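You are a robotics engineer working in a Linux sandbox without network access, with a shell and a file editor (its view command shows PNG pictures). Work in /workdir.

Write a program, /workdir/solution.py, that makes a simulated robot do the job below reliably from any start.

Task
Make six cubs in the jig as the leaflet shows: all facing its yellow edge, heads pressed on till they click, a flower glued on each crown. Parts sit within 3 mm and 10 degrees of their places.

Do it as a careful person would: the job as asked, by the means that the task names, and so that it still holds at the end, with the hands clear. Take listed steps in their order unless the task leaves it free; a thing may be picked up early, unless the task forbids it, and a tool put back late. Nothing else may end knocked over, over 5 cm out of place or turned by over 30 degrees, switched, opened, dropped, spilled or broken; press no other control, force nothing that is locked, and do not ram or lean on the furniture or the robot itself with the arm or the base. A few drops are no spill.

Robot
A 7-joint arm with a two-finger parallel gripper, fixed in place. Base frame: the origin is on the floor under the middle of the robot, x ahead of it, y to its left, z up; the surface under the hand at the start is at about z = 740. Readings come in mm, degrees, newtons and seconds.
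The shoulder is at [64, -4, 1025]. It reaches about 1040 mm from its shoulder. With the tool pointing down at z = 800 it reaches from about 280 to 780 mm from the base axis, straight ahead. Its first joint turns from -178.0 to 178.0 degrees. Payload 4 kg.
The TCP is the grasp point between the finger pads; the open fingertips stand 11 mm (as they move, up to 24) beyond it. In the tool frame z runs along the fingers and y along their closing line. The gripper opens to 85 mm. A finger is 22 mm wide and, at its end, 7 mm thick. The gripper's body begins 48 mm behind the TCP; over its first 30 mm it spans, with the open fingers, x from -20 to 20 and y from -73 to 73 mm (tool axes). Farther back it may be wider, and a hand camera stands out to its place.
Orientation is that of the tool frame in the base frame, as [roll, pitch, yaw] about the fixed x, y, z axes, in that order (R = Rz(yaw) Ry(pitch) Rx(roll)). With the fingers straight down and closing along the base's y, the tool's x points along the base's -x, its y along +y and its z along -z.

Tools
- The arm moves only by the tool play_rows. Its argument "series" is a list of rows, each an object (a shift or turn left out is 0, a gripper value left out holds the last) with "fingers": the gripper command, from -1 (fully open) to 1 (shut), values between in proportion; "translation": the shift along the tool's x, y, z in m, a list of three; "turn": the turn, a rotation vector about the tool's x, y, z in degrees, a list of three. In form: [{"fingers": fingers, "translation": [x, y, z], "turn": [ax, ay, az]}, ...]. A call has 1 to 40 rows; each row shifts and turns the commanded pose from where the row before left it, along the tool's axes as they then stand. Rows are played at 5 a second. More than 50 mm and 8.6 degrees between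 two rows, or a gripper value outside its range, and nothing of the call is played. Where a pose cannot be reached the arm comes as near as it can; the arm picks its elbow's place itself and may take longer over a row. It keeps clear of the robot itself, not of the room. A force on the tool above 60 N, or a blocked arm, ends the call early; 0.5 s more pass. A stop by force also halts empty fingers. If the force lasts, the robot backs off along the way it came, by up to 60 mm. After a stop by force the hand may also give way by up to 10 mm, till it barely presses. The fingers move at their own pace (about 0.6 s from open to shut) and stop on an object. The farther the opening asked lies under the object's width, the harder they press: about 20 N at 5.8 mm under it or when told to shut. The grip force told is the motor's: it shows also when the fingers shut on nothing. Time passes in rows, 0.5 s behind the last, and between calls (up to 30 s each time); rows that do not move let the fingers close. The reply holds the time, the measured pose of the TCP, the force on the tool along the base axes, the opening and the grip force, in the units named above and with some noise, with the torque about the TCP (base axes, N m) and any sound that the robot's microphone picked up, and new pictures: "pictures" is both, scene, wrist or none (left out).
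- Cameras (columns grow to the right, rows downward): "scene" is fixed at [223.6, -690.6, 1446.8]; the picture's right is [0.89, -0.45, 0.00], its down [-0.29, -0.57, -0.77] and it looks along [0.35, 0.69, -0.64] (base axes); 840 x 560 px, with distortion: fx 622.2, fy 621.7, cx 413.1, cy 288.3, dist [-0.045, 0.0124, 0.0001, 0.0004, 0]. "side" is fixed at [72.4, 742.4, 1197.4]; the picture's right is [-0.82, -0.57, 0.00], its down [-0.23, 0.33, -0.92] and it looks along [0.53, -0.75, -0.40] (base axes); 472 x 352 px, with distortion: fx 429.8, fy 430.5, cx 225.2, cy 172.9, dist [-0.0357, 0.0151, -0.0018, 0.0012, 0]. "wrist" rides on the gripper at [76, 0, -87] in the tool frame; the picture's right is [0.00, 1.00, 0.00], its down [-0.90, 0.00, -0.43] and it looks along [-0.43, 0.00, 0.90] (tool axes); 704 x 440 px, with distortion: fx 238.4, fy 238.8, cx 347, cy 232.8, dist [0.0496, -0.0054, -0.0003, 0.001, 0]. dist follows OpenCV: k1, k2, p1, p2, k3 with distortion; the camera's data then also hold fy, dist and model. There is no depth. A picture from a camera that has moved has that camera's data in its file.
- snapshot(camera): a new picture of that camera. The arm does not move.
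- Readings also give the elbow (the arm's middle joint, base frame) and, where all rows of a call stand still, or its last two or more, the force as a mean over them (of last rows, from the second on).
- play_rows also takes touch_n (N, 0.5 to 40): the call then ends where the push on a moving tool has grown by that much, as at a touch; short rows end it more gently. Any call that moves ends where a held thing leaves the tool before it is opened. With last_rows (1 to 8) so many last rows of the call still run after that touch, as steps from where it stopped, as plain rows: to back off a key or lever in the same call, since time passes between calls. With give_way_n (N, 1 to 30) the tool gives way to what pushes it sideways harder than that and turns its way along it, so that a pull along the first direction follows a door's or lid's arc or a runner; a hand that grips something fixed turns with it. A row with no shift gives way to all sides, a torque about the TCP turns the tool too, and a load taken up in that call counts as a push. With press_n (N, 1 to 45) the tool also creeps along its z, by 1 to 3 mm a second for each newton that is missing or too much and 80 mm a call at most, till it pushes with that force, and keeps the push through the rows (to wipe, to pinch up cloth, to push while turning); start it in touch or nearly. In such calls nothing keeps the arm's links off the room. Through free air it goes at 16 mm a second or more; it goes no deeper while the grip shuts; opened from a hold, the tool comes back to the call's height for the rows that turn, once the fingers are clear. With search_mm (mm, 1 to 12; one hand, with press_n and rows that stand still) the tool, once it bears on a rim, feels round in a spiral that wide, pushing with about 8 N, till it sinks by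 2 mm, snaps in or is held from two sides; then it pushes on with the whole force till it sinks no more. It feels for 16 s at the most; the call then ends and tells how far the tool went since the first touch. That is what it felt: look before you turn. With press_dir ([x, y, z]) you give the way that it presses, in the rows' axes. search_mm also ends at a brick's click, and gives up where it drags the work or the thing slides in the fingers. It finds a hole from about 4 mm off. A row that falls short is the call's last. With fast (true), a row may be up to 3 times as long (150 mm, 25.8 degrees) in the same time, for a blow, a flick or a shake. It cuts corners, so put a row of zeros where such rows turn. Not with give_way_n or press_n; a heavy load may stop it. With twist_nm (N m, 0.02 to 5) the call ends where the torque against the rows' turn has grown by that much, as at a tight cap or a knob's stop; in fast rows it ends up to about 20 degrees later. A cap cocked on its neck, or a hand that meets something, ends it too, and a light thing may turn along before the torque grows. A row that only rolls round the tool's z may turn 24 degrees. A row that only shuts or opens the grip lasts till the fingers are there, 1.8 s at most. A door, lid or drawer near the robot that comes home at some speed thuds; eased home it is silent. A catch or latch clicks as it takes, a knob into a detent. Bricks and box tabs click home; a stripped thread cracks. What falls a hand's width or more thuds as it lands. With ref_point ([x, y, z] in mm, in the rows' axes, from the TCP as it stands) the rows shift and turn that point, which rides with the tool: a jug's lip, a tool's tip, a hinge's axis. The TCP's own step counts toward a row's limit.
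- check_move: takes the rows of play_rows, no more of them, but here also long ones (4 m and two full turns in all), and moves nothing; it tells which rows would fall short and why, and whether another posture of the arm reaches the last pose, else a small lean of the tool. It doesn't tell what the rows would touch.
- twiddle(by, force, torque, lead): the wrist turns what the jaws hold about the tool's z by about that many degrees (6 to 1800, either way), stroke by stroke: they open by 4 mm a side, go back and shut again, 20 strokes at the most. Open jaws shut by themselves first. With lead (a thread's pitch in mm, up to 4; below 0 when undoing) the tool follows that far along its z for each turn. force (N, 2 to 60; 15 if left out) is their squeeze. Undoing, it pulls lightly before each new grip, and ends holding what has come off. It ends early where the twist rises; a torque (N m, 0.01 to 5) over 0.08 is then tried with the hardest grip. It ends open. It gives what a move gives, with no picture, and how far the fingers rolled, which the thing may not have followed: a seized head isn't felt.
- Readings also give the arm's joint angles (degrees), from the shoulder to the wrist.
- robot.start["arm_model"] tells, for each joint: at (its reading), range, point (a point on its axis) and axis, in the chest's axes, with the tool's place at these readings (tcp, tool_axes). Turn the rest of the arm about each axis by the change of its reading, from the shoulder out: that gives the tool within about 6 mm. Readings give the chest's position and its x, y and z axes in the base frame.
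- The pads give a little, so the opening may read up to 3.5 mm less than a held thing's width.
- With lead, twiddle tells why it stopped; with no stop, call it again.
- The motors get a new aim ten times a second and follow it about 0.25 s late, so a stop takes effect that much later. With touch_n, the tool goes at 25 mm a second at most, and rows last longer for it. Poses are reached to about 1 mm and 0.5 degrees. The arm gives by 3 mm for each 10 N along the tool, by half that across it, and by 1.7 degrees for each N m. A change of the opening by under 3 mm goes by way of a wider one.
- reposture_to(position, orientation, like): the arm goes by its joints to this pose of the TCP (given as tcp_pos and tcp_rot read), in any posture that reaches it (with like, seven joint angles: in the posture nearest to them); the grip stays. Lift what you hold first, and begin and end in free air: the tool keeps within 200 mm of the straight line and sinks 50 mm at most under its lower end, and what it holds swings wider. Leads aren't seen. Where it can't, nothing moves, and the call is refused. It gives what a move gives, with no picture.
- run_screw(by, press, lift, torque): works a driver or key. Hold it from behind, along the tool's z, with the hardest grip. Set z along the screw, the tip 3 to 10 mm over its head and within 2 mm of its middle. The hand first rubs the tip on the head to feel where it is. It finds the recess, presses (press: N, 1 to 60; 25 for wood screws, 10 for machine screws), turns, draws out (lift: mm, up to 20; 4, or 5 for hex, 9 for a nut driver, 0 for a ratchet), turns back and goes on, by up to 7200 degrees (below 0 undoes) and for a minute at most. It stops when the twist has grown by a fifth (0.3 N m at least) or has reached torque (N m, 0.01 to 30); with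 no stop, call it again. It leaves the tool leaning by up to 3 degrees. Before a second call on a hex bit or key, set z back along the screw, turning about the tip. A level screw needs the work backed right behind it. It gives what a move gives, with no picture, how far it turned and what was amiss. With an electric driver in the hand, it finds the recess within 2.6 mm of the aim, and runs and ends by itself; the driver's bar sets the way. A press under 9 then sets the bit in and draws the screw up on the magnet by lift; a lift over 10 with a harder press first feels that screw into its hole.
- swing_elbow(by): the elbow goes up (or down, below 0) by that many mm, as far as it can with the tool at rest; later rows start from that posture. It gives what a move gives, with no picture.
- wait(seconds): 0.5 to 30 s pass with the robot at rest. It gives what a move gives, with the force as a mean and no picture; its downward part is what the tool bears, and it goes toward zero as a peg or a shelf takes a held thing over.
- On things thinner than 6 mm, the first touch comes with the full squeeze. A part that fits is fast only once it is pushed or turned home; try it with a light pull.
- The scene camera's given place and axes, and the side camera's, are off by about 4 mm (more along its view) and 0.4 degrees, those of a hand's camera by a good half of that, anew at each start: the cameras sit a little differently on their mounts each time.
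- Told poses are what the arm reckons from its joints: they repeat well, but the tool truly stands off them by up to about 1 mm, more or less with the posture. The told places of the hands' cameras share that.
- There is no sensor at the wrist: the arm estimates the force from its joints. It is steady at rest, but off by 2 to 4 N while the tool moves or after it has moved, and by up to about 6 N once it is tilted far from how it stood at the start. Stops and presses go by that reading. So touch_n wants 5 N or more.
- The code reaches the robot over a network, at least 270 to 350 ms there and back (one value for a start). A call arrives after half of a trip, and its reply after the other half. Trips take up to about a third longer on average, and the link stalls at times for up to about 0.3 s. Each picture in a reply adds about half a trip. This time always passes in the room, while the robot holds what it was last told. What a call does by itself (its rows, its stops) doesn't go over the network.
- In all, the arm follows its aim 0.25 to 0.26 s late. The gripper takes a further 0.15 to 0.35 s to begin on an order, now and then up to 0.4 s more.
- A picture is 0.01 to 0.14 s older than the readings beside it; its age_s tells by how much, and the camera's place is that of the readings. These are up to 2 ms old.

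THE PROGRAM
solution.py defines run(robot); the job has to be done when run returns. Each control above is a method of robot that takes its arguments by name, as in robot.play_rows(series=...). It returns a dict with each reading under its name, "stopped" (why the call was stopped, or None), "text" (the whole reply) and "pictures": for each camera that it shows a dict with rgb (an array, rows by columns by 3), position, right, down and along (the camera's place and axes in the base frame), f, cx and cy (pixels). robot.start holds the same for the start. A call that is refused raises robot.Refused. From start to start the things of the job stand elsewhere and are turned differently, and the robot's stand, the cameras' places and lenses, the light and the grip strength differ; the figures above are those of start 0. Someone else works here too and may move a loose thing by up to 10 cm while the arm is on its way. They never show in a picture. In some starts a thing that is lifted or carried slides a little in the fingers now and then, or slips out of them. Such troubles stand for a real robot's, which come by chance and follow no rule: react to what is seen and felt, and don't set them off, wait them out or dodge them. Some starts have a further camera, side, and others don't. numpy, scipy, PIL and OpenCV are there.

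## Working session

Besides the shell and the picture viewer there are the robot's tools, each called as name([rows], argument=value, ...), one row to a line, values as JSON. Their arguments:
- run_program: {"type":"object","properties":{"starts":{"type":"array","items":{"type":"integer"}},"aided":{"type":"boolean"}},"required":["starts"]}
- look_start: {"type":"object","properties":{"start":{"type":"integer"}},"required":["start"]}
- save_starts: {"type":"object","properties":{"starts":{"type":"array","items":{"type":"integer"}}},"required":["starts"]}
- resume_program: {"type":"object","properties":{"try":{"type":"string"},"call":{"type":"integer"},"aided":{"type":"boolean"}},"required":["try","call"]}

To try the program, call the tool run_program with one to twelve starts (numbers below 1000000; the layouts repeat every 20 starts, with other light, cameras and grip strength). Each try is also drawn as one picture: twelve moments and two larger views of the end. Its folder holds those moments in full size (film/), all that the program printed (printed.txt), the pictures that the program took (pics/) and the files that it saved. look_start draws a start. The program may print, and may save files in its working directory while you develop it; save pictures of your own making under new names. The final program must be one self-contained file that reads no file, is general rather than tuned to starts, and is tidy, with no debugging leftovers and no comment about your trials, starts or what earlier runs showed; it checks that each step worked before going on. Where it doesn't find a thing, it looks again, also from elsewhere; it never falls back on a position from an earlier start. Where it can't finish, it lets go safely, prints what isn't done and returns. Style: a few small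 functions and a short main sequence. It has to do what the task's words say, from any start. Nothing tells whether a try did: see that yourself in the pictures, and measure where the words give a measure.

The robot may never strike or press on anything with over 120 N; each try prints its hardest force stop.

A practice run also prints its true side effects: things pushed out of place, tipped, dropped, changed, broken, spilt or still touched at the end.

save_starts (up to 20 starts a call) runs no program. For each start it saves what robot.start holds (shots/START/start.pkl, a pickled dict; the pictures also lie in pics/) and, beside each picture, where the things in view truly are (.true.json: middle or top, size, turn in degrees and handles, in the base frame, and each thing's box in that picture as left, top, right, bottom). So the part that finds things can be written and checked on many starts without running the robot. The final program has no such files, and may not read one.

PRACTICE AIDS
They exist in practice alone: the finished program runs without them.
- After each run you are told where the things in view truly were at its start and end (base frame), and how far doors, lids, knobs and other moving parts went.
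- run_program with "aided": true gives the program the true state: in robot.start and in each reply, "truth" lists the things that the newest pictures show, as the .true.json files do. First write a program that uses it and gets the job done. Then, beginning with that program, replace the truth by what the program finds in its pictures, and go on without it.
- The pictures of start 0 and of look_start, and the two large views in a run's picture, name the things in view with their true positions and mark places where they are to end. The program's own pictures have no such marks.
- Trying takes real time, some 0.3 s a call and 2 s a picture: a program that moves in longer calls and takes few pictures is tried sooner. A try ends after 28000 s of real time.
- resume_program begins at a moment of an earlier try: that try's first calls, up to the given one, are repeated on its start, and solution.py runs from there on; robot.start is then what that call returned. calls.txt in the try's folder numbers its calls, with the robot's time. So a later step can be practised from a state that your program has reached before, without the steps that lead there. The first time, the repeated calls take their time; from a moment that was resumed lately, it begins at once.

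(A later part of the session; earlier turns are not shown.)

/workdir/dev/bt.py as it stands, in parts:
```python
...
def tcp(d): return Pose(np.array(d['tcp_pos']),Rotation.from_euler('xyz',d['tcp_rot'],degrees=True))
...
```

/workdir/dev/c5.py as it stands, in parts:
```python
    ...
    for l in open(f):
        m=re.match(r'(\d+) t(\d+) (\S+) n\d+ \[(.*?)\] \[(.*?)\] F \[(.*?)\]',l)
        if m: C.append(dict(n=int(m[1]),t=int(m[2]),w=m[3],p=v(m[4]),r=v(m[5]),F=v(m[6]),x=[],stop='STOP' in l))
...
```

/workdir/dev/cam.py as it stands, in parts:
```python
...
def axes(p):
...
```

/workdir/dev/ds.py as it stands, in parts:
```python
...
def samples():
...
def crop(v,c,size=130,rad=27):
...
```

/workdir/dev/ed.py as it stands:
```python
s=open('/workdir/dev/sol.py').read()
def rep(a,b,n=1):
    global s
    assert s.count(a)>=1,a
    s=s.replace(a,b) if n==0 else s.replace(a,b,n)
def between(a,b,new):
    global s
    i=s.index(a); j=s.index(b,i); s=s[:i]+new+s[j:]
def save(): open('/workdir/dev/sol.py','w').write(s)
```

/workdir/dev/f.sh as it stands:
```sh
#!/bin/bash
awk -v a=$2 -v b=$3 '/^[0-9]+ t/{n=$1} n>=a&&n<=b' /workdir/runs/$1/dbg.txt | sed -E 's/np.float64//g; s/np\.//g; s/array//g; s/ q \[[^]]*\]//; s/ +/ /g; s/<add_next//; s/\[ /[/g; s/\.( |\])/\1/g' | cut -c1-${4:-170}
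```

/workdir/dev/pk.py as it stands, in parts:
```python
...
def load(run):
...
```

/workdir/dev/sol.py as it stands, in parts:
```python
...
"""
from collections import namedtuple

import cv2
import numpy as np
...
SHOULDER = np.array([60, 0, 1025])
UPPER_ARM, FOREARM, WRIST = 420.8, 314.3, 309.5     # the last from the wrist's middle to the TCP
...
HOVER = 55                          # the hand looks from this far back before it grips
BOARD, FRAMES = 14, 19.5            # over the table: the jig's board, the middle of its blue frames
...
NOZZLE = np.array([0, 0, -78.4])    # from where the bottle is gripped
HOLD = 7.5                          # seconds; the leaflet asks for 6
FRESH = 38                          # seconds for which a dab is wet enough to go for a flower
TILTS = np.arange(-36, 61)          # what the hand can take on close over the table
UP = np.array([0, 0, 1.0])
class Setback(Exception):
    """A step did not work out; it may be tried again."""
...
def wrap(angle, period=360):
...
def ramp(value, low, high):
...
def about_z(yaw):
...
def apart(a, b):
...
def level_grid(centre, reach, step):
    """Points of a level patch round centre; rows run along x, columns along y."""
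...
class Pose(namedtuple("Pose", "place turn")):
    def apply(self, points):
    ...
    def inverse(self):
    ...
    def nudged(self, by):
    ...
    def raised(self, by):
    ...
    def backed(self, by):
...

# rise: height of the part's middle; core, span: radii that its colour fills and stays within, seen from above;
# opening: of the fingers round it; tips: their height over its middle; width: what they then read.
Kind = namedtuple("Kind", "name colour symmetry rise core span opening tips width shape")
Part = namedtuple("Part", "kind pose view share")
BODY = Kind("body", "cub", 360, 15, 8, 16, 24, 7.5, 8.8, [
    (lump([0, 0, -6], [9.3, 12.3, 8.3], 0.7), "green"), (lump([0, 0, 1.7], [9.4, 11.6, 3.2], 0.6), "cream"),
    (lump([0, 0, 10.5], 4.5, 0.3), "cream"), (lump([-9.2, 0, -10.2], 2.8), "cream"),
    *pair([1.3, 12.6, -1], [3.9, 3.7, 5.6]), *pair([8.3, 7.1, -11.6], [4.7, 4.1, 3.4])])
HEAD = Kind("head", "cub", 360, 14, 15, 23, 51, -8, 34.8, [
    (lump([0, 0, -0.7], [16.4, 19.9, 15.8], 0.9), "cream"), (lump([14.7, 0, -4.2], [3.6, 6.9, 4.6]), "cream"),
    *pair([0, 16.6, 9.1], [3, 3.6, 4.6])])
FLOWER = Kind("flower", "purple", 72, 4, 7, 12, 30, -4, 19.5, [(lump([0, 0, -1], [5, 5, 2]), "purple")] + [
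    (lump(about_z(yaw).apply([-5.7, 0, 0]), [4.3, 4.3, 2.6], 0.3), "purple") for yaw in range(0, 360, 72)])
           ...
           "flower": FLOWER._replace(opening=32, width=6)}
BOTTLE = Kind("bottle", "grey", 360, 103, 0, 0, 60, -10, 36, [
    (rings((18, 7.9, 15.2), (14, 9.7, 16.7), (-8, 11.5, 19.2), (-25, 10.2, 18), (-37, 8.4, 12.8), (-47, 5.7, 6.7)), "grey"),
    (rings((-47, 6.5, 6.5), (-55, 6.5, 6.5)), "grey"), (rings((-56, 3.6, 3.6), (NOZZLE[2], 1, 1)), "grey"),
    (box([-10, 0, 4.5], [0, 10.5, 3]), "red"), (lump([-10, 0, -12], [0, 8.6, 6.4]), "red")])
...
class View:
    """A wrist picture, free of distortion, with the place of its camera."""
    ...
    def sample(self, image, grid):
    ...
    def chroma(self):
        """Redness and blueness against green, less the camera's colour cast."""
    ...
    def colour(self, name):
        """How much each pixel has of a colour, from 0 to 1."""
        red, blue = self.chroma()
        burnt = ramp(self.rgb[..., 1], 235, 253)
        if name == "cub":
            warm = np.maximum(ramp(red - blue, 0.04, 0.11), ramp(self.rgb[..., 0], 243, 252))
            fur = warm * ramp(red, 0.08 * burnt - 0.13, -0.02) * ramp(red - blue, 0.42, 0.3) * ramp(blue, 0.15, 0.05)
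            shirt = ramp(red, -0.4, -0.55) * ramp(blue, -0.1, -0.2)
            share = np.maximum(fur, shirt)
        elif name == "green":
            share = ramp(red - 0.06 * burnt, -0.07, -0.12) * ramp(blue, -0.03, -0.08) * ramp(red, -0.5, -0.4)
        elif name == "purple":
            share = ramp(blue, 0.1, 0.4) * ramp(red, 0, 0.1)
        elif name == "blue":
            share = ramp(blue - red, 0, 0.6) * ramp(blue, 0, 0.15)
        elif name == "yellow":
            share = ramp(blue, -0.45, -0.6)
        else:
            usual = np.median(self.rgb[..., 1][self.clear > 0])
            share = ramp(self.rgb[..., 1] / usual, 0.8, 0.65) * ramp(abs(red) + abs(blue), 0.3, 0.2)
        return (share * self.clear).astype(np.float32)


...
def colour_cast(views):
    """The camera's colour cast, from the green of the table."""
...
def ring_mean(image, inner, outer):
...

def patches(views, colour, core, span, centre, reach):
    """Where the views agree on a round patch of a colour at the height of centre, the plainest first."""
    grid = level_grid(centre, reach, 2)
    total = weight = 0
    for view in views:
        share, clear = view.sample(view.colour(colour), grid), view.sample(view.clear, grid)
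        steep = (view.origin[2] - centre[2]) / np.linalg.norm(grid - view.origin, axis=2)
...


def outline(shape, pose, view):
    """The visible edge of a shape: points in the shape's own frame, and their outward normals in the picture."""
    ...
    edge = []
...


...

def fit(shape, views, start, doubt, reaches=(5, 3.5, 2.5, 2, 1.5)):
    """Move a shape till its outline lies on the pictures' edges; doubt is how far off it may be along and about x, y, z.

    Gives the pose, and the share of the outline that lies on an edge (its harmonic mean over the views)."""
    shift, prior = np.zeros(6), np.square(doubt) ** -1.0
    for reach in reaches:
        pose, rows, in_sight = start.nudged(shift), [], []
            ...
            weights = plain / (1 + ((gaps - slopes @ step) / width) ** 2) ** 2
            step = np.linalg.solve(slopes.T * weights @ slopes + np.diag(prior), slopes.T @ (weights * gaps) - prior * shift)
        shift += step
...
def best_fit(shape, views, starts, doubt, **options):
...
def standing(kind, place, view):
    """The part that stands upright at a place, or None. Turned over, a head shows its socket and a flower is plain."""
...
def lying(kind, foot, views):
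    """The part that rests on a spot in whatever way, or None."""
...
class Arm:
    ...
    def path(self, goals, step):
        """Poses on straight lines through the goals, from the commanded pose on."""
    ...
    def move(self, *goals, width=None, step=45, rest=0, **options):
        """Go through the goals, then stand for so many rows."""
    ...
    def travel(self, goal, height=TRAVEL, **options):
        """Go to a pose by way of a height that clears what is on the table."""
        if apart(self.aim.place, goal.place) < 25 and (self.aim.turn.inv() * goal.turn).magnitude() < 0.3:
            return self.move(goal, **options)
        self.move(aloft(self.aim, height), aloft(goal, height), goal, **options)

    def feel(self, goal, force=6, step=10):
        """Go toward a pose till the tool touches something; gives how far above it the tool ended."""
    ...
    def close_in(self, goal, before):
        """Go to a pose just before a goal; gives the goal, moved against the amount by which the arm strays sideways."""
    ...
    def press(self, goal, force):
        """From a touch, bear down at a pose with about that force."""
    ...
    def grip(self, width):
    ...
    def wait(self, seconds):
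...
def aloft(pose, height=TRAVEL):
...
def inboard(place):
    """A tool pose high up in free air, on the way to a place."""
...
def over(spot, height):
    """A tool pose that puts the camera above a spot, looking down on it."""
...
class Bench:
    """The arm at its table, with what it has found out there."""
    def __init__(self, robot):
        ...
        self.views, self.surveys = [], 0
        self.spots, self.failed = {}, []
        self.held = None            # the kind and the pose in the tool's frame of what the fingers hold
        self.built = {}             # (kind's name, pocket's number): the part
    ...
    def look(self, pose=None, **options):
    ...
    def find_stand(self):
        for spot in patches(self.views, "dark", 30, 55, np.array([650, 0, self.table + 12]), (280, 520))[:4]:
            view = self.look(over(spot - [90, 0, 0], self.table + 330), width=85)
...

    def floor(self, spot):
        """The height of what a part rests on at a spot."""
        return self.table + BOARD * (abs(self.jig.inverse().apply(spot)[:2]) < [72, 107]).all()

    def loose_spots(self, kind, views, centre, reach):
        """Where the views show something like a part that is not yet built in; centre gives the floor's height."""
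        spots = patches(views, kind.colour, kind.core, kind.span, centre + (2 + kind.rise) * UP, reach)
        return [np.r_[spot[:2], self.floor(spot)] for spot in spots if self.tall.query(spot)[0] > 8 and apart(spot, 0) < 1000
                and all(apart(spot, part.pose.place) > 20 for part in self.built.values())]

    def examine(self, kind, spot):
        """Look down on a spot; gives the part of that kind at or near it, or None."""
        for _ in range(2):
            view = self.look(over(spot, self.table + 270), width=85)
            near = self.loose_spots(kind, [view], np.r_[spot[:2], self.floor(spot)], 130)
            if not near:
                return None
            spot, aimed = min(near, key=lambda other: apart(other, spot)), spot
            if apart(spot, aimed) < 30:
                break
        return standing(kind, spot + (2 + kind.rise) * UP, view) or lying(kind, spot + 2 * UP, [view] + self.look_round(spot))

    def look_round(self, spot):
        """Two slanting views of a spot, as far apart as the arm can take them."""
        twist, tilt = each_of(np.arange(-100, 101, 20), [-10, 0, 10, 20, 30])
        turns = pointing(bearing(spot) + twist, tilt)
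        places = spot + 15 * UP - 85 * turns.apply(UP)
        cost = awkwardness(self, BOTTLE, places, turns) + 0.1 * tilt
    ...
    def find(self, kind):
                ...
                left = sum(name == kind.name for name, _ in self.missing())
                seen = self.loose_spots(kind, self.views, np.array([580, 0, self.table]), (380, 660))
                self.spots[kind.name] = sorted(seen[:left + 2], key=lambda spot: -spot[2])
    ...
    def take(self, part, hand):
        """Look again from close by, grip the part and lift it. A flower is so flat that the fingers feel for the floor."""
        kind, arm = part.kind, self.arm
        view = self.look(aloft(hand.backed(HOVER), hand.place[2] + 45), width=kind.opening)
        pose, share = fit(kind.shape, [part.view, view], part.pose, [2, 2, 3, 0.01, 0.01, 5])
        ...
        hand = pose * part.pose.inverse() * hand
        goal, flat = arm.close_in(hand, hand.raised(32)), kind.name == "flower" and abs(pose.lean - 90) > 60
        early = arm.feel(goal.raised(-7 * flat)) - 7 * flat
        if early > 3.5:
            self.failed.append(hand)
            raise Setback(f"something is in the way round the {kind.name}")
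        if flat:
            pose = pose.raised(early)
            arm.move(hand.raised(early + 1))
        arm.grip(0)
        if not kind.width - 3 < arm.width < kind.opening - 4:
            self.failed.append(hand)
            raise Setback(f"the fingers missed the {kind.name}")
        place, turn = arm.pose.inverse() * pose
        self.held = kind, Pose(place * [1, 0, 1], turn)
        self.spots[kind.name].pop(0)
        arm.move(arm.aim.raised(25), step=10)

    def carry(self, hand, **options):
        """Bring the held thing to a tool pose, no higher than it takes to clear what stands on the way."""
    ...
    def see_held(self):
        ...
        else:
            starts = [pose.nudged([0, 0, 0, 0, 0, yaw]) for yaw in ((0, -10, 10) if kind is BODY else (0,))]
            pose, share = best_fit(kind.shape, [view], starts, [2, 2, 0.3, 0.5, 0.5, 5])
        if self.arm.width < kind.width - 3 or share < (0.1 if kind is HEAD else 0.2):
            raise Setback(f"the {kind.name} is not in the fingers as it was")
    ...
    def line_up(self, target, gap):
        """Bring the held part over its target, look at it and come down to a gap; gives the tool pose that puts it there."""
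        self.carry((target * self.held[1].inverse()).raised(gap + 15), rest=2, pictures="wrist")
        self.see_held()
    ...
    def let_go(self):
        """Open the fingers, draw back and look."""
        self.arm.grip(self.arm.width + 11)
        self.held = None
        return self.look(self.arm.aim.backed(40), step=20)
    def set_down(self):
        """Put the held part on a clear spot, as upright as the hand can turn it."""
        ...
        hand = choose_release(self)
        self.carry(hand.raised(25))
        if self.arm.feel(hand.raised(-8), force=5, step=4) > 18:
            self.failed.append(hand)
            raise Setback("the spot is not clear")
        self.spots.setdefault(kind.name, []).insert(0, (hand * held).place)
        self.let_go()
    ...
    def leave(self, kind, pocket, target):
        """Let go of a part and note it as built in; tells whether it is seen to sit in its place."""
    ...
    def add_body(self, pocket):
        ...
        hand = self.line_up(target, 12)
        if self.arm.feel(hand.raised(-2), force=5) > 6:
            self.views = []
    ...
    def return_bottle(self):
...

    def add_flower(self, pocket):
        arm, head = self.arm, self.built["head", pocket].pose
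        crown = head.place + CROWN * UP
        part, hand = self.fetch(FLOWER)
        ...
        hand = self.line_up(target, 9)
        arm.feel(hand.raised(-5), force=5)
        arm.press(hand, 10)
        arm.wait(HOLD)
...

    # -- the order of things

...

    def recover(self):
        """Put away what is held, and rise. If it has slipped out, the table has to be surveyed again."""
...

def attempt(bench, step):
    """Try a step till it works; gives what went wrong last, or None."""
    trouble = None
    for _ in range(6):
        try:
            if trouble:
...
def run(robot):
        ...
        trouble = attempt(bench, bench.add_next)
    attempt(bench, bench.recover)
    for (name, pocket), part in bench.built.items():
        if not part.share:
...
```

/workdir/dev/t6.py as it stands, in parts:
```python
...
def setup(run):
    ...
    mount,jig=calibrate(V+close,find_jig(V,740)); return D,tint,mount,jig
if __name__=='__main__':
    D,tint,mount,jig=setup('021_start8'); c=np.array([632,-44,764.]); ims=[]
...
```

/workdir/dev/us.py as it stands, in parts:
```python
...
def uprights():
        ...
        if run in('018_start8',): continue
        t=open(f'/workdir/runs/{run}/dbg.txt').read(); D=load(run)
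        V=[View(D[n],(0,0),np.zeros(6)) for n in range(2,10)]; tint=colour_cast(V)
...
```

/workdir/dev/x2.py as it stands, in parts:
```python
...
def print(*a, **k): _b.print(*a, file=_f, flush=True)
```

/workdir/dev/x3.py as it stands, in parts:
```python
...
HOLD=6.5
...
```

```bash
cd /workdir/dev; cat > e2.py <<'EOF'
from ed import *
rep('''def fit(shape, views, start, doubt, reaches=(5, 3.5, 2.5, 2, 1.5)):
    """Move a shape till its outline lies on the pictures' edges; doubt is how far off it may be along and about x, y, z.
''','''def fit(shape, views, start, doubt, reaches=(5, 3.5, 2.5, 2, 1.5), axes=np.eye(3)):
    """Move a shape till its outline lies on the pictures' edges; doubt is how far off it may be along and about the axes.
''')
rep('''    shift, prior = np.zeros(6), np.square(doubt) ** -1.0
''','''    shift, prior = np.zeros(6), np.kron(np.eye(2), axes) / np.square(doubt) @ np.kron(np.eye(2), axes.T)
''')
rep("slopes.T * weights @ slopes + np.diag(prior), slopes.T @ (weights * gaps) - prior * shift)","slopes.T * weights @ slopes + prior, slopes.T @ (weights * gaps) - prior @ shift)")
save()
EOF
python e2.py; cat > hs.py <<'EOF'
from t6 import *
import os,glob
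def vv(s): return np.array([float(x) for x in s.split()])
def helds():
    if os.path.exists('/tmp/hs.pkl'): return pickle.load(open('/tmp/hs.pkl','rb'))
    out=[]
    for run in sorted(glob.glob('/workdir/runs/021_*')+[f'/workdir/runs/018_start{s}' for s in (7,12,13,14,15,17,18,24)]):
        run=run.split('/')[-1]; D,tint,mount,jig=setup(run); held=None
        for l in open(f'/workdir/runs/{run}/dbg.txt'):
            m=re.match(r'(\d+) t(\d+) (\S+) n\d+ \[(.*?)\] \[(.*?)\] F',l)
            if m:
                n=int(m[1]); T=Pose(vv(m[4]),Rotation.from_euler('xyz',vv(m[5]),degrees=True))
                if m[3].startswith('grip<take<'):
                    if name=='flower': P=Pose(np.r_[P.place[:2],T.place[2]-21],P.turn)
                    h=T.inverse()*P; held=(h.place*[1,0,1],h.turn.as_quat())
            m=re.match(r'\s+fit take (\w+) \[(.*?)\] yaw (\S+)',l)
            if m: name=m[1]; P=Pose(vv(m[2]),about_z(float(m[3])))
            m=re.match(r'\s+fit see_held (body|head|flower) .*true \[(.*?)\] yaw (\S+) tilt (\d+)',l)
            if m: out.append(dict(run=run,n=n,name=name,held=held,rep=D[n],tint=tint,mount=mount,c=vv(m[2].replace(',',' ')),yaw=float(m[3]),tilt=int(m[4])))
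    pickle.dump(out,open('/tmp/hs.pkl','wb')); return out
if __name__=='__main__':
    S=helds(); K=dict(body=BODY,head=HEAD,flower=FLOWER)
    for name,variants in dict(body=[None,[2,2,.3,.5,.5,5],[2,2,.5,.5,4,5],[2,2,1.5,.5,6,8],[2,2,1,.5,3,3]],head=[None,[2,2,.3,.5,.5,5],[2,2,.5,.5,6,2],[2,2,1.5,.5,8,1],[2,2,1,.5,4,3]],flower=[None,[2,2,.3,.5,.5,5],[2,2,.5,.5,4,5],[2,2,1,.5,6,5]]).items():
        Z=[s for s in S if s['name']==name]; V=[View(s['rep'],s['tint'],s['mount']) for s in Z]; kind=K[name]
        print(name,len(Z),'true tilts',np.bincount([s['tilt'] for s in Z]))
        for doubt in variants:
            E=[]
            for s,v in zip(Z,V):
                T=tcp(s['rep']); p=T*Pose(s['held'][0],Rotation.from_quat(s['held'][1])); sh=1
                if doubt: p,sh=fit(kind.shape,[v],p,doubt,axes=T.turn.as_matrix())
                E.append([*(p.apply([0 if name=='flower' else 1.1,0,0])-s['c']),wrap(p.yaw-s['yaw'],kind.symmetry),p.lean-s['tilt'],sh,s['tilt']])
            E=np.array(E); R=np.array([s['run'] for s in Z])
            for r in set(R): E[R==r,:2]-=np.median(E[R==r,:2],axis=0)
            big=E[:,6]>=4
            print('  ',doubt,'rms',np.sqrt((E[:,:5]**2).mean(0)),'max',abs(E[:,:5]).max(0),'minshare',E[:,5].min().round(2),'tilted lean err',E[big,4])
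EOF
python hs.py
```

```text
body 84 true tilts [55 29]
   None rms [0.5 0.5 0.9 1.8 0.5] max [1.3 1.4 3.6 9.1 1. ] minshare 1.0 tilted lean err []
   [2, 2, 0.3, 0.5, 0.5, 5] rms [0.4 0.4 0.9 1.  0.5] max [1.  1.3 3.6 2.7 1. ] minshare 0.23 tilted lean err []
   [2, 2, 0.5, 0.5, 4, 5] rms [0.5 0.4 0.9 1.3 1.5] max [1.2 1.3 3.5 4.3 5.3] minshare 0.22 tilted lean err []
   [2, 2, 1.5, 0.5, 6, 8] rms [0.5 0.4 0.9 1.6 1.9] max [1.2 1.3 2.9 4.1 5.5] minshare 0.21 tilted lean err []
   [2, 2, 1, 0.5, 3, 3] rms [0.4 0.4 0.9 1.  1.1] max [1.3 1.3 3.3 4.  4.5] minshare 0.18 tilted lean err []
head 62 true tilts [ 1 17 24 13  4  1  1  0  1]
   None rms [0.3 0.5 0.8 0.5 2.3] max [0.8 1.4 2.5 1.2 7.7] minshare 1.0 tilted lean err [-5.7 -3.6 -3.9 -3.3 -3.6 -4.7 -7.7]
   [2, 2, 0.3, 0.5, 0.5, 5] rms [0.3 0.6 0.7 1.7 2.3] max [1.  2.1 2.4 5.  7.7] minshare 0.12 tilted lean err [-5.7 -3.6 -3.9 -3.3 -3.7 -4.7 -7.7]
   [2, 2, 0.5, 0.5, 6, 2] rms [0.3 0.4 0.6 1.2 3.8] max [1.  1.3 2.  2.8 6.6] minshare 0.18 tilted lean err [2.8 4.1 2.7 1.8 0.7 2.6 1.4]
   [2, 2, 1.5, 0.5, 8, 1] rms [0.3 0.5 0.5 0.6 3.3] max [1.  1.6 1.3 1.7 7. ] minshare 0.23 tilted lean err [ 1.4  3.2  3.3  0.5 -2.4  0.8 -0.6]
   [2, 2, 1, 0.5, 4, 3] rms [0.3 0.5 0.5 1.5 1.6] max [0.9 1.8 1.2 3.9 3.8] minshare 0.21 tilted lean err [-0.7  0.9 -0.8 -1.1 -3.4 -0.8 -2.2]
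flower 75 true tilts [57 15  2  0  0  0  0  0  0  0  0  0  0  0  0  0  0  0  0  0  0  0  0  0  0  0  0  0  0  0  0  0  0  0  0  0  0  0  0  0  0  0  0  0  0  0  0  0  0  0  0  0  0  0  0  0  0  0  0  0  0  0  0  0  0  0
  0  0  0  0  0  0  0  0  0  0  0  0  0  0  0  0  0  0  0  0  0  0  0  0  0  0  0  0  0  0  0  0  0  0  0  0  0  0  0  0  0  0  0  0  0  0  0  0  0  0  0  0  0  0  0  0  0  0  0  0  0  0  0  0  0  0
  0  0  0  0  0  0  0  0  0  0  0  0  0  0  0  0  0  0  0  0  0  0  0  0  0  0  0  0  0  0  0  0  0  0  0  0  0  0  0  0  0  0  0  0  0  0  0  0  1]
   None rms [ 0.5  0.4  0.7  4.2 20.8] max [  1.3   1.4   1.5  35.7 179.9] minshare 1.0 tilted lean err [-179.9]
   [2, 2, 0.3, 0.5, 0.5, 5] rms [ 0.3  0.3  0.7  4.2 20.8] max [  0.8   0.8   1.4  35.9 179.9] minshare 0.41 tilted lean err [-179.9]
   [2, 2, 0.5, 0.5, 4, 5] rms [ 0.3  0.3  0.7  4.2 20.5] max [  0.8   0.8   1.4  35.9 177.1] minshare 0.55 tilted lean err [-177.1]
   [2, 2, 1, 0.5, 6, 5] rms [ 0.3  0.3  0.6  4.2 20.5] max [  0.8   0.8   1.3  35.9 176.5] minshare 0.54 tilted lean err [-176.5]
```

```bash
cd /workdir/dev; cat > t8.py <<'EOF'
from t6 import *
import glob
np.set_printoptions(precision=2)
for run in sorted(glob.glob('/workdir/runs/021_*')+[f'/workdir/runs/018_start{s}' for s in (7,12,13,14,15,24)]):
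    run=run.split('/')[-1]; D,tint,mount,jig=setup(run)
    ns=[n for n in D if D[n]['where'][:2]==['look','survey']][-8:]
    W=[];F=[];L=[]
    for n in ns:
        v=View(D[n],tint,mount); r,b=v.chroma(); im=np.dstack([r-b,r,b,np.log(v.rgb[...,1]+4)]).astype(np.float32)
        if apart(v.origin,jig.place)>230: continue
        g=np.array([[x,y,-5.5] for x in (0,) for y in range(-95,96,3)]+[[x,y,-5.5] for x in range(-50,60,3) for y in (-32,32)]+[[60,y,-5.5] for y in (-95,95)])
        g=jig.apply(g)[None]; ok=v.sample(v.clear,g)[0]==1; W.append(v.sample(im,g)[0][ok])
        g=np.vstack([jig.apply(p+level_grid([0,0,-5.5+42],10,2).reshape(-1,3)) for p in POCKETS])[None]; ok=v.sample(v.clear,g)[0]==1; F.append(v.sample(im,g)[0][ok])
    W=np.vstack(W);F=np.vstack(F); print(run,'wood r-b',np.percentile(W[:,0],[25,50,90]),'r',np.median(W[:,1]).round(2),'L',np.median(W[:,3]).round(2),'| heads r-b',np.percentile(F[:,0],[10,50,90,98]),'r',np.median(F[:,1]).round(2),'L',np.median(F[:,3]).round(2))
EOF
python t8.py
```

```text
018_start12 wood r-b [0.48 0.51 0.58] r 0.2 L 4.77 | heads r-b [-0.02  0.05  0.18  0.2 ] r -0.0 L 5.5
018_start13 wood r-b [0.49 0.51 0.56] r 0.21 L 4.93 | heads r-b [-0.05 -0.04  0.08  0.16] r -0.01 L 5.55
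018_start14 wood r-b [0.49 0.51 0.55] r 0.19 L 4.79 | heads r-b [-0.06 -0.01  0.15  0.19] r -0.03 L 5.47
018_start15 wood r-b [0.49 0.51 0.56] r 0.21 L 4.83 | heads r-b [0.   0.03 0.13 0.18] r 0.01 L 5.55
018_start24 wood r-b [0.49 0.51 0.56] r 0.2 L 4.82 | heads r-b [-0.05  0.01  0.17  0.2 ] r -0.04 L 5.55
018_start7 wood r-b [0.47 0.51 0.54] r 0.2 L 4.88 | heads r-b [-0.09 -0.05  0.11  0.17] r -0.01 L 5.53
021_start10 wood r-b [0.5  0.52 0.58] r 0.22 L 4.61 | heads r-b [0.11 0.15 0.2  0.22] r 0.05 L 5.44
021_start11 wood r-b [0.46 0.48 0.53] r 0.19 L 4.96 | heads r-b [-0.08 -0.05  0.08  0.16] r -0.03 L 5.55
021_start16 wood r-b [0.5  0.51 0.56] r 0.21 L 4.84 | heads r-b [-0.03  0.03  0.14  0.2 ] r -0.02 L 5.55
021_start17 wood r-b [0.48 0.52 0.57] r 0.21 L 4.69 | heads r-b [0.1  0.16 0.21 0.22] r 0.05 L 5.5
021_start18 wood r-b [0.46 0.48 0.53] r 0.18 L 4.84 | heads r-b [-0.04  0.01  0.12  0.18] r -0.02 L 5.48
021_start8 wood r-b [0.48 0.5  0.54] r 0.18 L 4.97 | heads r-b [-0.19  0.18  0.5   0.73] r 0.06 L 5.05
```

```bash
cd /workdir/dev; ./f.sh 021_start11 451 490 | grep -E "choose|feel<take|SETB|fit take|fit stand|grip<take|close_in<take"; python - <<'EOF'
import cv2,numpy as np
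from pk import *
im=cv2.imread('/workdir/runs/021_start11/grips.jpg'); T=[im[r:r+220,c:c+220] for r in range(0,im.shape[0],220) for c in range(0,1760,220)]
T=[t for t in T if t.mean()>20][-6:]
D=load('021_start11'); ns=[n for n in D if 451<=n<=480 and D[n]['where'][:2]==['look','take']]
W=[cv2.resize(D[n]['pictures']['wrist']['rgb'][150:370,240:460,::-1],(330,330)) for n in ns[:4]]
cv2.imwrite('a.png',np.vstack([np.hstack(T),np.hstack(W)]))
EOF
```

```text
 fit standing flower [756.6 -15.7 745.9] yaw 28.8 lean 0.0 share 0.45 | true [756.0, -16.0, 744.0] yaw 31 tilt 0 err [0.6 0.3 1.9] -2
 choose_grip [(([761.3, -15.3, 766.9]), (4.8), 8), False_]
 fit take flower [756.5 -15.6 747 ] yaw 30.1 lean 0.0 share 0.44 | true [756.0, -16.0, 744.0] yaw 31 tilt 0 err [0.5 0.4 3 ] -1
456 t1171 close_in<take<fetch n1 [761.7 -15.1 800.8] [180 -8 6] F [-0 -0 1] w 30.3 0.1 
457 t1173 feel<take<fetch n4 [761.1 -15.2 780.6] [-180 -8 6] F [0 -0 1] w 30.3 0.2 STOP 
 SETBACK something is in the way round the flower
 fit standing flower [756.7 -15.9 745.9] yaw 31.6 lean 0.0 share 0.47 | true [757.0, -16.0, 744.0] yaw 31 tilt 0 err [-0.3 0.1 1.9] 1
 choose_grip [(([761.4, -15.3, 766.9]), (7.6), 8), False_]
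 fit take flower [756.7 -15.7 745.5] yaw 30.4 lean 0.0 share 0.38 | true [757.0, -16.0, 744.0] yaw 31 tilt 0 err [-0.3 0.3 1.5] -1
463 t1186 close_in<take<fetch n1 [760.8 -14.5 797.8] [180 -8 7] F [1 -1 -1] w 29.6 0.0 
464 t1188 feel<take<fetch n4 [761.5 -15.2 776.6] [-180 -8 7] F [1 0 2] w 29.6 0.1 STOP 
 SETBACK something is in the way round the flower
 fit standing flower [756.4 -15.7 745.9] yaw 29.1 lean 0.0 share 0.56 | true [756.0, -16.0, 744.0] yaw 31 tilt 0 err [0.4 0.3 1.9] -2
 choose_grip [(([761 , -14.8, 766.9]), (11.1), 8), False_]
 fit take flower [756.4 -15.6 746.3] yaw 30.1 lean 0.0 share 0.51 | true [756.0, -16.0, 744.0] yaw 31 tilt 0 err [0.4 0.4 2.3] -1
470 t1200 close_in<take<fetch n1 [760.3 -15.2 797.9] [180 -7 12] F [-0 -1 0] w 29.9 0.1 
471 t1203 feel<take<fetch n4 [761.7 -14.2 773.5] [-180 -7 12] F [1 -1 -1] w 29.9 0.1 STOP 
 SETBACK something is in the way round the flower
 fit standing flower [756.1 -15.6 745.9] yaw 32.3 lean 0.0 share 0.64 | true [756.0, -16.0, 744.0] yaw 31 tilt 0 err [0.1 0.4 1.9] 1
 choose_grip [(([760.7, -16.4, 766.9]), (-9.7), 8), False_]
 fit take flower [756.1 -15.7 745 ] yaw 31.9 lean 0.0 share 0.56 | true [756.0, -16.0, 744.0] yaw 31 tilt 0 err [0.1 0.3 1 ] 1
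477 t1215 close_in<take<fetch n1 [760.1 -16.8 799.1] [180 -8 -10] F [1 -2 -0] w 30.9 0.0 
478 t1218 feel<take<fetch n4 [760.4 -16.8 764.8] [180 -8 -10] F [0 -1 2] w 30.9 0.0 STOP 
480 t1220 grip<take<fetch n1 [761.3 -16.1 765.8] [180 -8 -10] F [1 -2 1] w 20.4 24.9 
 choose_release [(([424.6, -105.3, 764.9]), (30.6), 8)]
 fit standing flower [419.8 -106.1 745.9] yaw 71.2 lean 0.0 share 0.60 | true [420.0, -106.0, 744.0] yaw 72 tilt 0 err [-0.2 -0.1 1.9] -1
 choose_grip [(([419.8, -106.1, 765.6]), (-18.8), 0), True_]
 fit take_bottle glue [745.5 -324.4 740.5] yaw 2.0 lean 0.0 share 0.36 
490 t1252 feel<take_bottle<dab n6 [739.8 -324.6 853.6] [-180 27 -178] F [0 -1 0] w 60.5 0.0 
```

View /workdir/dev/a.png

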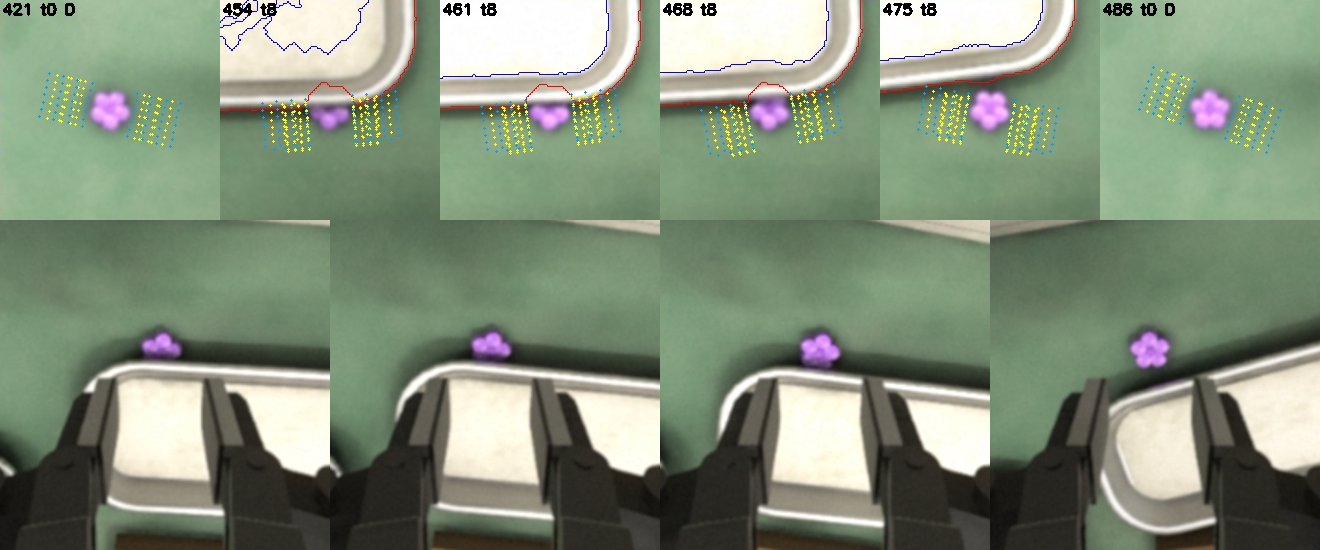

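```bash
cd /workdir/dev; cat > e3.py <<'EOF'
from ed import *
rep('''HOLD = 7.5                          # seconds; the leaflet asks for 6
FRESH = 38 ''','''HOLD = 16                           # seconds; well over the 6 that the leaflet asks for
FRESH = 30 ''')
rep('''# rise: height of the part's middle; core, span: radii that its colour fills and stays within, seen from above;
# opening: of the fingers round it; tips: their height over its middle; width: what they then read.
Kind = namedtuple("Kind", "name colour symmetry rise core span opening tips width shape")''','''# marks: colours seen from above, each with the radius that it fills and the one that it stays within;
# rise: height of the part's middle; opening: of the fingers round it; tips: their height over its middle;
# width: what they then read.
Kind = namedtuple("Kind", "name marks symmetry rise opening tips width shape")''')
rep('Kind("body", "cub", 360, 15, 8, 16, 24,','Kind("body", [("shirt", 4, 14), ("cub", 8, 16)], 360, 15, 24,')
rep('Kind("head", "cub", 360, 14, 15, 23, 51,','Kind("head", [("cub", 15, 23)], 360, 14, 51,')
rep('Kind("flower", "purple", 72, 4, 7, 12, 30,','Kind("flower", [("purple", 7, 12)], 72, 4, 30,')
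rep('Kind("bottle", "grey", 360, 103, 0, 0, 60,','Kind("bottle", [], 360, 103, 60,')
rep('''            shirt = ramp(red, -0.4, -0.55) * ramp(blue, -0.1, -0.2)
            share = np.maximum(fur, shirt)
''','''            share = np.maximum(fur, self.colour("shirt"))
        elif name == "shirt":
            share = ramp(red, -0.4, -0.55) * ramp(blue, -0.1, -0.2)
''')
between('def patches(','def outline(','''def patches(views, marks, grid):
    """Where on a 2 mm grid the views agree on a round patch like one of the marks, the plainest first."""
    score = 0
    for colour, core, span in marks:
        total = weight = 0
        for view in views:
            share, clear = view.sample(view.colour(colour), grid), view.sample(view.clear, grid)
            steep = (view.origin[2] - grid[..., 2]) / np.linalg.norm(grid - view.origin, axis=2)
            trust = ramp(ring_mean(clear, 0, core / 2 + 2), 0.8, 1) * steep ** 3
            total += trust * (ring_mean(share, core / 6, core / 2) - 1.5 * ring_mean(share, span / 2, span / 2 + 2))
            weight += trust
        score = np.maximum(score, total / (weight + 0.01))
    peaks = (score == ndimage.maximum_filter(score, span | 1)) & (score > 0.3)
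    return list(grid[peaks][np.argsort(-score[peaks])])


''')
rep('''patches(self.views, "dark", 30, 55, np.array([650, 0, self.table + 12]), (280, 520))[:4]''','''patches(self.views, [("dark", 30, 55)], level_grid([650, 0, self.table + 12], (280, 520), 2))[:4]''')
between('    def floor(self, spot):','    def look_round(','''    def floor(self, spot):
        """The height of what a part rests on at a spot."""
        return self.table + BOARD * (abs((spot - self.jig.place) @ self.jig.turn.as_matrix()[:, :2]) < [72, 107]).all(axis=-1)

    def loose_spots(self, kind, views, centre, reach):
        """Where the views show something like a part that is not yet built in: the places of its middle, if it stands."""
        grid = level_grid(centre, reach, 2)
        grid[..., 2] = self.floor(grid) + 2 + kind.rise
        return [spot for spot in patches(views, kind.marks, grid) if self.tall.query(spot)[0] > 8 and apart(spot, 0) < 1000
                and all(apart(spot, part.pose.place) > 17 for part in self.built.values())]

    def examine(self, kind, spot):
        """Look down on a spot; gives the part of that kind at or near it, or None. Toppled, only a body shows a shirt."""
        for _ in range(2):
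            view = self.look(over(spot, self.table + 270), width=85)
            near = self.loose_spots(kind, [view], spot, 130)
            if not near:
                return None
            spot, aimed = min(near, key=lambda other: apart(other, spot)), spot
            if apart(spot, aimed) < 30:
                break
        part = standing(kind, spot, view)
        if not part and (view.sample(view.colour("shirt"), level_grid(spot, 10, 1)).mean() > 0.03) == (kind is BODY):
            return lying(kind, spot - kind.rise * UP, [view] + self.look_round(spot))
        return part

''')
rep("places = spot + 15 * UP - 85 * turns.apply(UP)","places = spot - 90 * turns.apply(UP)")
rep("self.loose_spots(kind, self.views, np.array([580, 0, self.table]), (380, 660))","self.loose_spots(kind, self.views, [580, 0, 0], (380, 660))")
rep('''            starts = [pose.nudged([0, 0, 0, 0, 0, yaw]) for yaw in ((0, -10, 10) if kind is BODY else (0,))]
            pose, share = best_fit(kind.shape, [view], starts, [2, 2, 0.3, 0.5, 0.5, 5])
        if self.arm.width < kind.width - 3 or share < (0.1 if kind is HEAD else 0.2):''','''            doubt = [2, 2, 1, 0.5, 4, 1] if kind is HEAD else [2, 2, 0.3, 0.5, 0.5, 5]
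            pose, share = fit(kind.shape, [view], pose, doubt, axes=self.arm.pose.turn.as_matrix())
        if self.arm.width < kind.width - 3 or share < 0.14:''')
rep('''        goal, flat = arm.close_in(hand, hand.raised(32)), kind.name == "flower" and abs(pose.lean - 90) > 60
''','''        flat = kind.name == "flower" and abs(pose.lean - 90) > 60 and pose.place[2] < self.table + 30
        goal = arm.close_in(hand, hand.raised(32))
''')
rep('''        self.spots[kind.name].pop(0)
        arm.move(arm.aim.raised(25), step=10)''','''        self.spots[kind.name] = [spot for spot in self.spots.get(kind.name, []) if apart(spot, pose.place) > 15]
        arm.move(arm.aim.raised(25), step=10)''')
rep("self.spots.setdefault(kind.name, []).insert(0, (hand * held).place)","self.spots[kind.name].insert(0, (hand * held).place)")
rep('''        self.carry(hand.raised(25))
        if self.arm.feel(hand.raised(-8), force=5, step=4) > 18:
            self.failed.append(hand)
            raise Setback("the spot is not clear")
''','''        self.failed.append(hand)
        self.carry(hand.raised(25))
        if self.arm.feel(hand.raised(-8), force=5, step=4) > 18:
            raise Setback("the spot is not clear")
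        self.failed.pop()
''')
rep('''        view = self.look(aloft(hand.backed(HOVER), hand.place[2] + 45), width=kind.opening)''','''        self.failed.append(hand)
        view = self.look(aloft(hand.backed(HOVER), hand.place[2] + 45), width=kind.opening)''')
rep('''            self.failed.append(hand)
            raise Setback(f"something''','''            raise Setback(f"something''')
rep('''            self.failed.append(hand)
            raise Setback(f"the fingers missed the {kind.name}")
''','''            raise Setback(f"the fingers missed the {kind.name}")
        self.failed.pop()
''')
rep('''        self.spots, self.failed = {}, []
''','''        self.spots = {}             # kind's name: where loose ones were seen
        self.failed = []            # tool poses in which taking or setting down was begun but not ended
        self.target = None          # where the held part is bound for
''')
rep('''        self.carry((target * self.held[1].inverse()).raised(gap + 15), rest=2, pictures="wrist")''','''        self.target = target
        self.carry((target * self.held[1].inverse()).raised(gap + 15), rest=2, pictures="wrist")''')
rep('''        self.arm.grip(self.arm.width + 11)
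        self.held = None''','''        self.arm.grip(self.arm.width + 11)
        self.held = self.target = None''')
rep("if self.arm.feel(hand.raised(-2), force=5) > 6:","if self.arm.feel(hand.raised(-2), force=5) > 8:")
between('''        arm.feel(hand.raised(-5), force=5)
        arm.press''','    # -- the order of things','''        for _ in range(2):
            arm.feel(hand.raised(-5), force=5)
            arm.press(hand, 10)
            arm.wait(HOLD)
            before, _ = fit(HEAD.shape, [self.look(hand)], head, [1, 1, 1, 0.01, 0.01, 1])
            after, _ = fit(HEAD.shape, [self.look(hand.raised(4))], before.raised(2), [0.05, 0.05, 5, 0.01, 0.01, 0.01])
            if after.place[2] - before.place[2] > 1.8:
                arm.feel(hand.raised(-1), force=5)
                return self.leave(FLOWER, pocket, target)
        del self.dabbed[pocket]
        raise Setback("the flower did not stick")

''')
rep('''    def add_flower(self, pocket):
''','''    def add_flower(self, pocket):
        """Dab the crown, press a flower on and hold it; it has stuck if the head follows a light pull."""
''')
between('    def recover(self):','def attempt(','''    def clear_target(self, kind, held):
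        """A part that slipped out on its way may have come to rest just where it was bound for; take it off again."""
        target, self.target = self.target, None
        if part := standing(kind, target.place, self.look(over(target.place, self.table + 270), width=85)):
            pose = Pose(part.pose.place, about_z(target.yaw + wrap(part.pose.yaw - target.yaw, kind.symmetry)))
            self.take(part._replace(pose=pose), pose * held.inverse())

    def recover(self):
        """Put away what is held, and rise. If it has slipped out, the table has to be surveyed again."""
        arm = self.arm
        arm.wait(0.5)
        if self.held and arm.width < self.held[0].width - 3:
            lost, self.held, self.views = self.held, None, []
            arm.grip(10)
            if self.target:
                self.clear_target(*lost)
        if self.held:
            self.return_bottle() if self.held[0] is BOTTLE else self.set_down()
        arm.grip(min(arm.width + 6, 85))
        arm.move(aloft(arm.aim.backed(HOVER)), step=25)

    def give_up(self):
        """Lower what is held till it touches, and let go of it there."""
        if self.held:
            self.arm.feel(Pose(np.r_[self.arm.aim.place[:2], self.table], self.arm.aim.turn), force=5)
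            self.let_go()


''')
rep("    for _ in range(6):\n        try:","    for _ in range(10):\n        try:")
rep('''    attempt(bench, bench.recover)
''','''    if attempt(bench, bench.recover):
        with suppress(Setback):
            bench.give_up()
''')
rep("from collections import namedtuple\n","from collections import namedtuple\nfrom contextlib import suppress\n")
rep('''        self.move(aloft(self.aim, height), aloft(goal, height), goal, **options)
''','''        way = [aloft(self.aim, height), aloft(goal, height), goal]
        if min(np.linalg.norm(pose.backed(WRIST).place - SHOULDER) for pose in self.path(way, 45)) < 255:
            way.insert(1, inboard((self.aim.place + goal.place) / 2))
        self.move(*way, **options)
''')
rep('"""Go to a pose by way of a height that clears what is on the table."""','"""Go to a pose by way of a height that clears what is on the table, and not too near the shoulder."""')
save()
EOF
python e3.py; python lint.py; cat > t9.py <<'EOF'
from t6 import *
from ds import samples
from us import uprights
class R: start=dict(tcp_pos=[0,0,0],tcp_rot=[0,0,0])
K=dict(body=BODY,head=HEAD,flower=FLOWER)
def bench(jig):
    b=Bench(R); b.jig=jig; b.tall=cKDTree([[2000,0,0]]); return b
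np.set_printoptions(precision=2)
D,tint,mount,jig=setup('021_start8'); b=bench(jig)
for a,z in ((69,78),(125,140),(150,170)):
    V=[View(D[n],tint,mount) for n in D if a<=n<=z and D[n]['where'][:2]==['look','survey']]
    if V: print(len(V),[tuple(int(x) for x in s) for s in b.loose_spots(BODY,V,[580,0,0],(380,660))])
out={}
for s in samples():
    v=View(s['reps'][0],s['tint'],s['mount']); kind=K[s['kind']]; b=bench(Pose(np.array([3000,0,0.]),about_z(0)))
    near=b.loose_spots(kind,[v],s['c'],130); spot=min(near,key=lambda o:apart(o,s['c'])) if near else s['c']+99
    out.setdefault(s['kind'],[]).append((round(float(apart(spot,s['c']))),round(float(v.sample(v.colour('shirt'),level_grid(spot,10,1)).mean()),2)))
for k in out: print(k,out[k])
EOF
python t9.py
```

```text
unused {'run'}
136 1065
10 [(466, 248, 757), (636, -42, 771), (612, 410, 757), (602, -238, 757), (546, 48, 771), (680, -184, 757), (648, 590, 757), (474, -412, 757), (802, -338, 757), (684, -110, 757), (410, -330, 757), (420, -128, 757), (548, 588, 757), (782, 588, 757), (424, 588, 757), (546, -4, 771), (898, -96, 757), (488, 588, 757), (686, 92, 757)]
4 [(636, -42, 771), (488, -432, 757), (428, -126, 757), (550, -72, 771), (548, 52, 771), (546, -4, 771), (612, -10, 771), (682, -180, 757), (612, -80, 771), (604, -246, 757), (802, -338, 757), (926, -218, 757), (684, -112, 757), (924, -74, 757), (586, 586, 757), (918, -20, 757), (772, 586, 757), (870, -150, 757)]
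10 [(636, -42, 771), (604, -238, 757), (342, -204, 757), (612, -6, 771), (646, 588, 757), (682, -184, 757), (610, -68, 771), (546, 48, 771), (548, 588, 757), (554, -4, 771), (782, 588, 757), (804, -336, 757), (424, 588, 757), (422, -128, 757), (412, -330, 757), (552, -74, 771), (898, -96, 757)]
flower [(0, 0.0), (0, 0.0), (0, 0.0), (0, 0.0), (2, 0.0), (2, 0.0), (2, 0.0), (2, 0.0), (3, 0.0), (0, 0.0), (0, 0.0), (0, 0.0), (3, 0.0), (3, 0.0), (0, 0.0), (2, 0.0), (2, 0.0)]
body [(3, 0.2), (2, 0.01), (6, 0.23), (6, 0.24), (6, 0.21), (4, 0.22), (4, 0.21), (4, 0.02), (2, 0.23), (2, 0.22), (3, 0.09), (3, 0.26), (6, 0.29), (2, 0.19), (2, 0.18), (3, 0.21), (2, 0.26), (2, 0.13), (4, 0.16), (8, 0.12)]
head [(0, 0.0), (4, 0.0), (4, 0.0), (4, 0.0), (3, 0.0), (3, 0.0), (2, 0.0), (3, 0.0), (3, 0.0), (3, 0.0), (2, 0.0), (3, 0.0), (3, 0.0), (2, 0.0), (29, 0.0), (14, 0.0)]
```

```bash
cd /workdir/dev; cat > t10.py <<'EOF'
from t6 import *
from ds import samples
class R: start=dict(tcp_pos=[0,0,0],tcp_rot=[0,0,0])
K=dict(body=BODY,head=HEAD,flower=FLOWER)
def bench(jig):
    b=Bench(R); b.jig=jig; b.tall=cKDTree([[2000,0,0]]); return b
ims=[]
for s in samples():
    if s['kind']=='flower': continue
    v=View(s['reps'][0],s['tint'],s['mount']); kind=K[s['kind']]; b=bench(Pose(np.array([3000,0,0.]),about_z(0)))
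    near=b.loose_spots(kind,[v],s['c'],130); spot=min(near,key=lambda o:apart(o,s['c'])) if near else s['c']+99
    m=v.sample(v.colour('shirt'),level_grid(spot,10,1)).mean()
    if (kind is BODY and m<0.1) or apart(spot,s['c'])>10 or (kind is HEAD and m>0):
        print(s['run'],s['kind'],s['tilt'],round(m,4),spot-s['c'])
        ims.append(crop(v,s['c'],200,50)); v.rgb=np.dstack([v.colour('cub')*255,v.colour('shirt')*255,v.colour('cub')*255]); ims.append(crop(v,s['c'],200,50))
grid(ims,'a.png',6)
EOF
python t10.py
```

```text
10 body 49 0.0132 [ 0. -2. -1.]
16 body 71 0.0157 [-4.  2.  1.]
17 body 71 0.0919 [-2. -2.  1.]
8 head 77 0.0 [-16. -24.  -1.]
8 head 180 0.0 [14.  2.  2.]
```

View /workdir/dev/a.png

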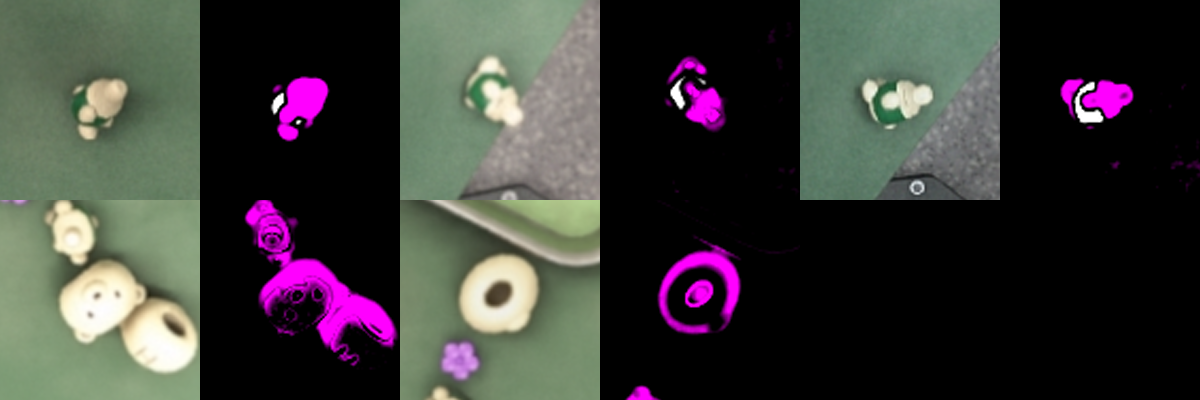

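```bash
cd /workdir/dev; cat > t11.py <<'EOF'
from t6 import *
from ds import samples
np.set_printoptions(precision=2)
s=[s for s in samples() if s['run']=='8' and s['tilt']==180 and s['kind']=='head'][-1]
v=View(s['reps'][0],s['tint'],s['mount']); print(s['tint'])
g=(s['c']+[[0,y,10] for y in range(6,22,2)])[None]; r,b=v.chroma()
print(np.c_[v.sample(v.rgb,g)[0],v.sample(np.dstack([r,b]).astype(np.float32),g)[0],v.sample(v.colour('cub'),g)[0]])
print('table',np.median(v.rgb.reshape(-1,3),axis=0))
import glob
for run in sorted(glob.glob('/workdir/runs/021_*')+[f'/workdir/runs/018_start{s}' for s in (7,12,13,14,15,24)]):
    run=run.split('/')[-1]; D=load(run); V=[View(D[n],(0,0),np.zeros(6)) for n in range(2,10)]; tint=colour_cast(V)
    H=[];Tr=[]
    for n,v in zip(range(2,10),V):
        v.tint=tint; c=v.colour('cub')
        for t in D[n]['truth']:
            if 'head' in t['name'] and apart(t['centre'],v.origin)<170:
                g=level_grid(np.array(t['centre'])+[0,0,8],9,1)
                if v.sample(v.clear,g).min()==1: H.append(v.sample(c,g).mean())
    print(run,tint,np.round(np.percentile(H,[0,30,60]),2))
EOF
python t11.py
```

```text
[ 0.06 -0.09]
[[ 86.79  74.79  52.94   0.08  -0.21   0.86]
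 [189.23 179.83 159.09  -0.01  -0.03   0.15]
 [240.24 237.43 223.92  -0.05   0.03   0.  ]
 [239.04 238.3  220.24  -0.05   0.01   0.  ]
 [239.95 232.35 202.95  -0.03  -0.04   0.  ]
 [231.43 218.62 179.47  -0.    -0.1    0.82]
 [186.75 178.56 142.24  -0.02  -0.14   0.97]
 [ 86.95  94.16  67.18  -0.13  -0.21   0.09]]
table [116. 132. 103.]
018_start12 [ 0.03 -0.04] [0.   0.77 0.8 ]
018_start13 [ 0.01 -0.03] [1. 1. 1.]
018_start14 [ 0.03 -0.02] [0.01 0.35 0.76]
018_start15 [-0.01 -0.01] [0.47 0.7  0.84]
018_start24 [ 0.04 -0.03] [0.43 0.63 0.77]
018_start7 [ 0.01 -0.07] [0.04 0.75 0.89]
021_start10 [ 0.03 -0.07] [0.97 1.   1.  ]
021_start11 [ 0.03 -0.05] [0.28 0.69 0.77]
021_start16 [ 0.02 -0.02] [0.9  0.92 0.93]
021_start17 [-0.04  0.  ] [0.99 0.99 1.  ]
021_start18 [ 0.02 -0.03] [0.   0.23 0.32]
021_start8 [ 0.06 -0.09] [0.   0.05 0.09]
```

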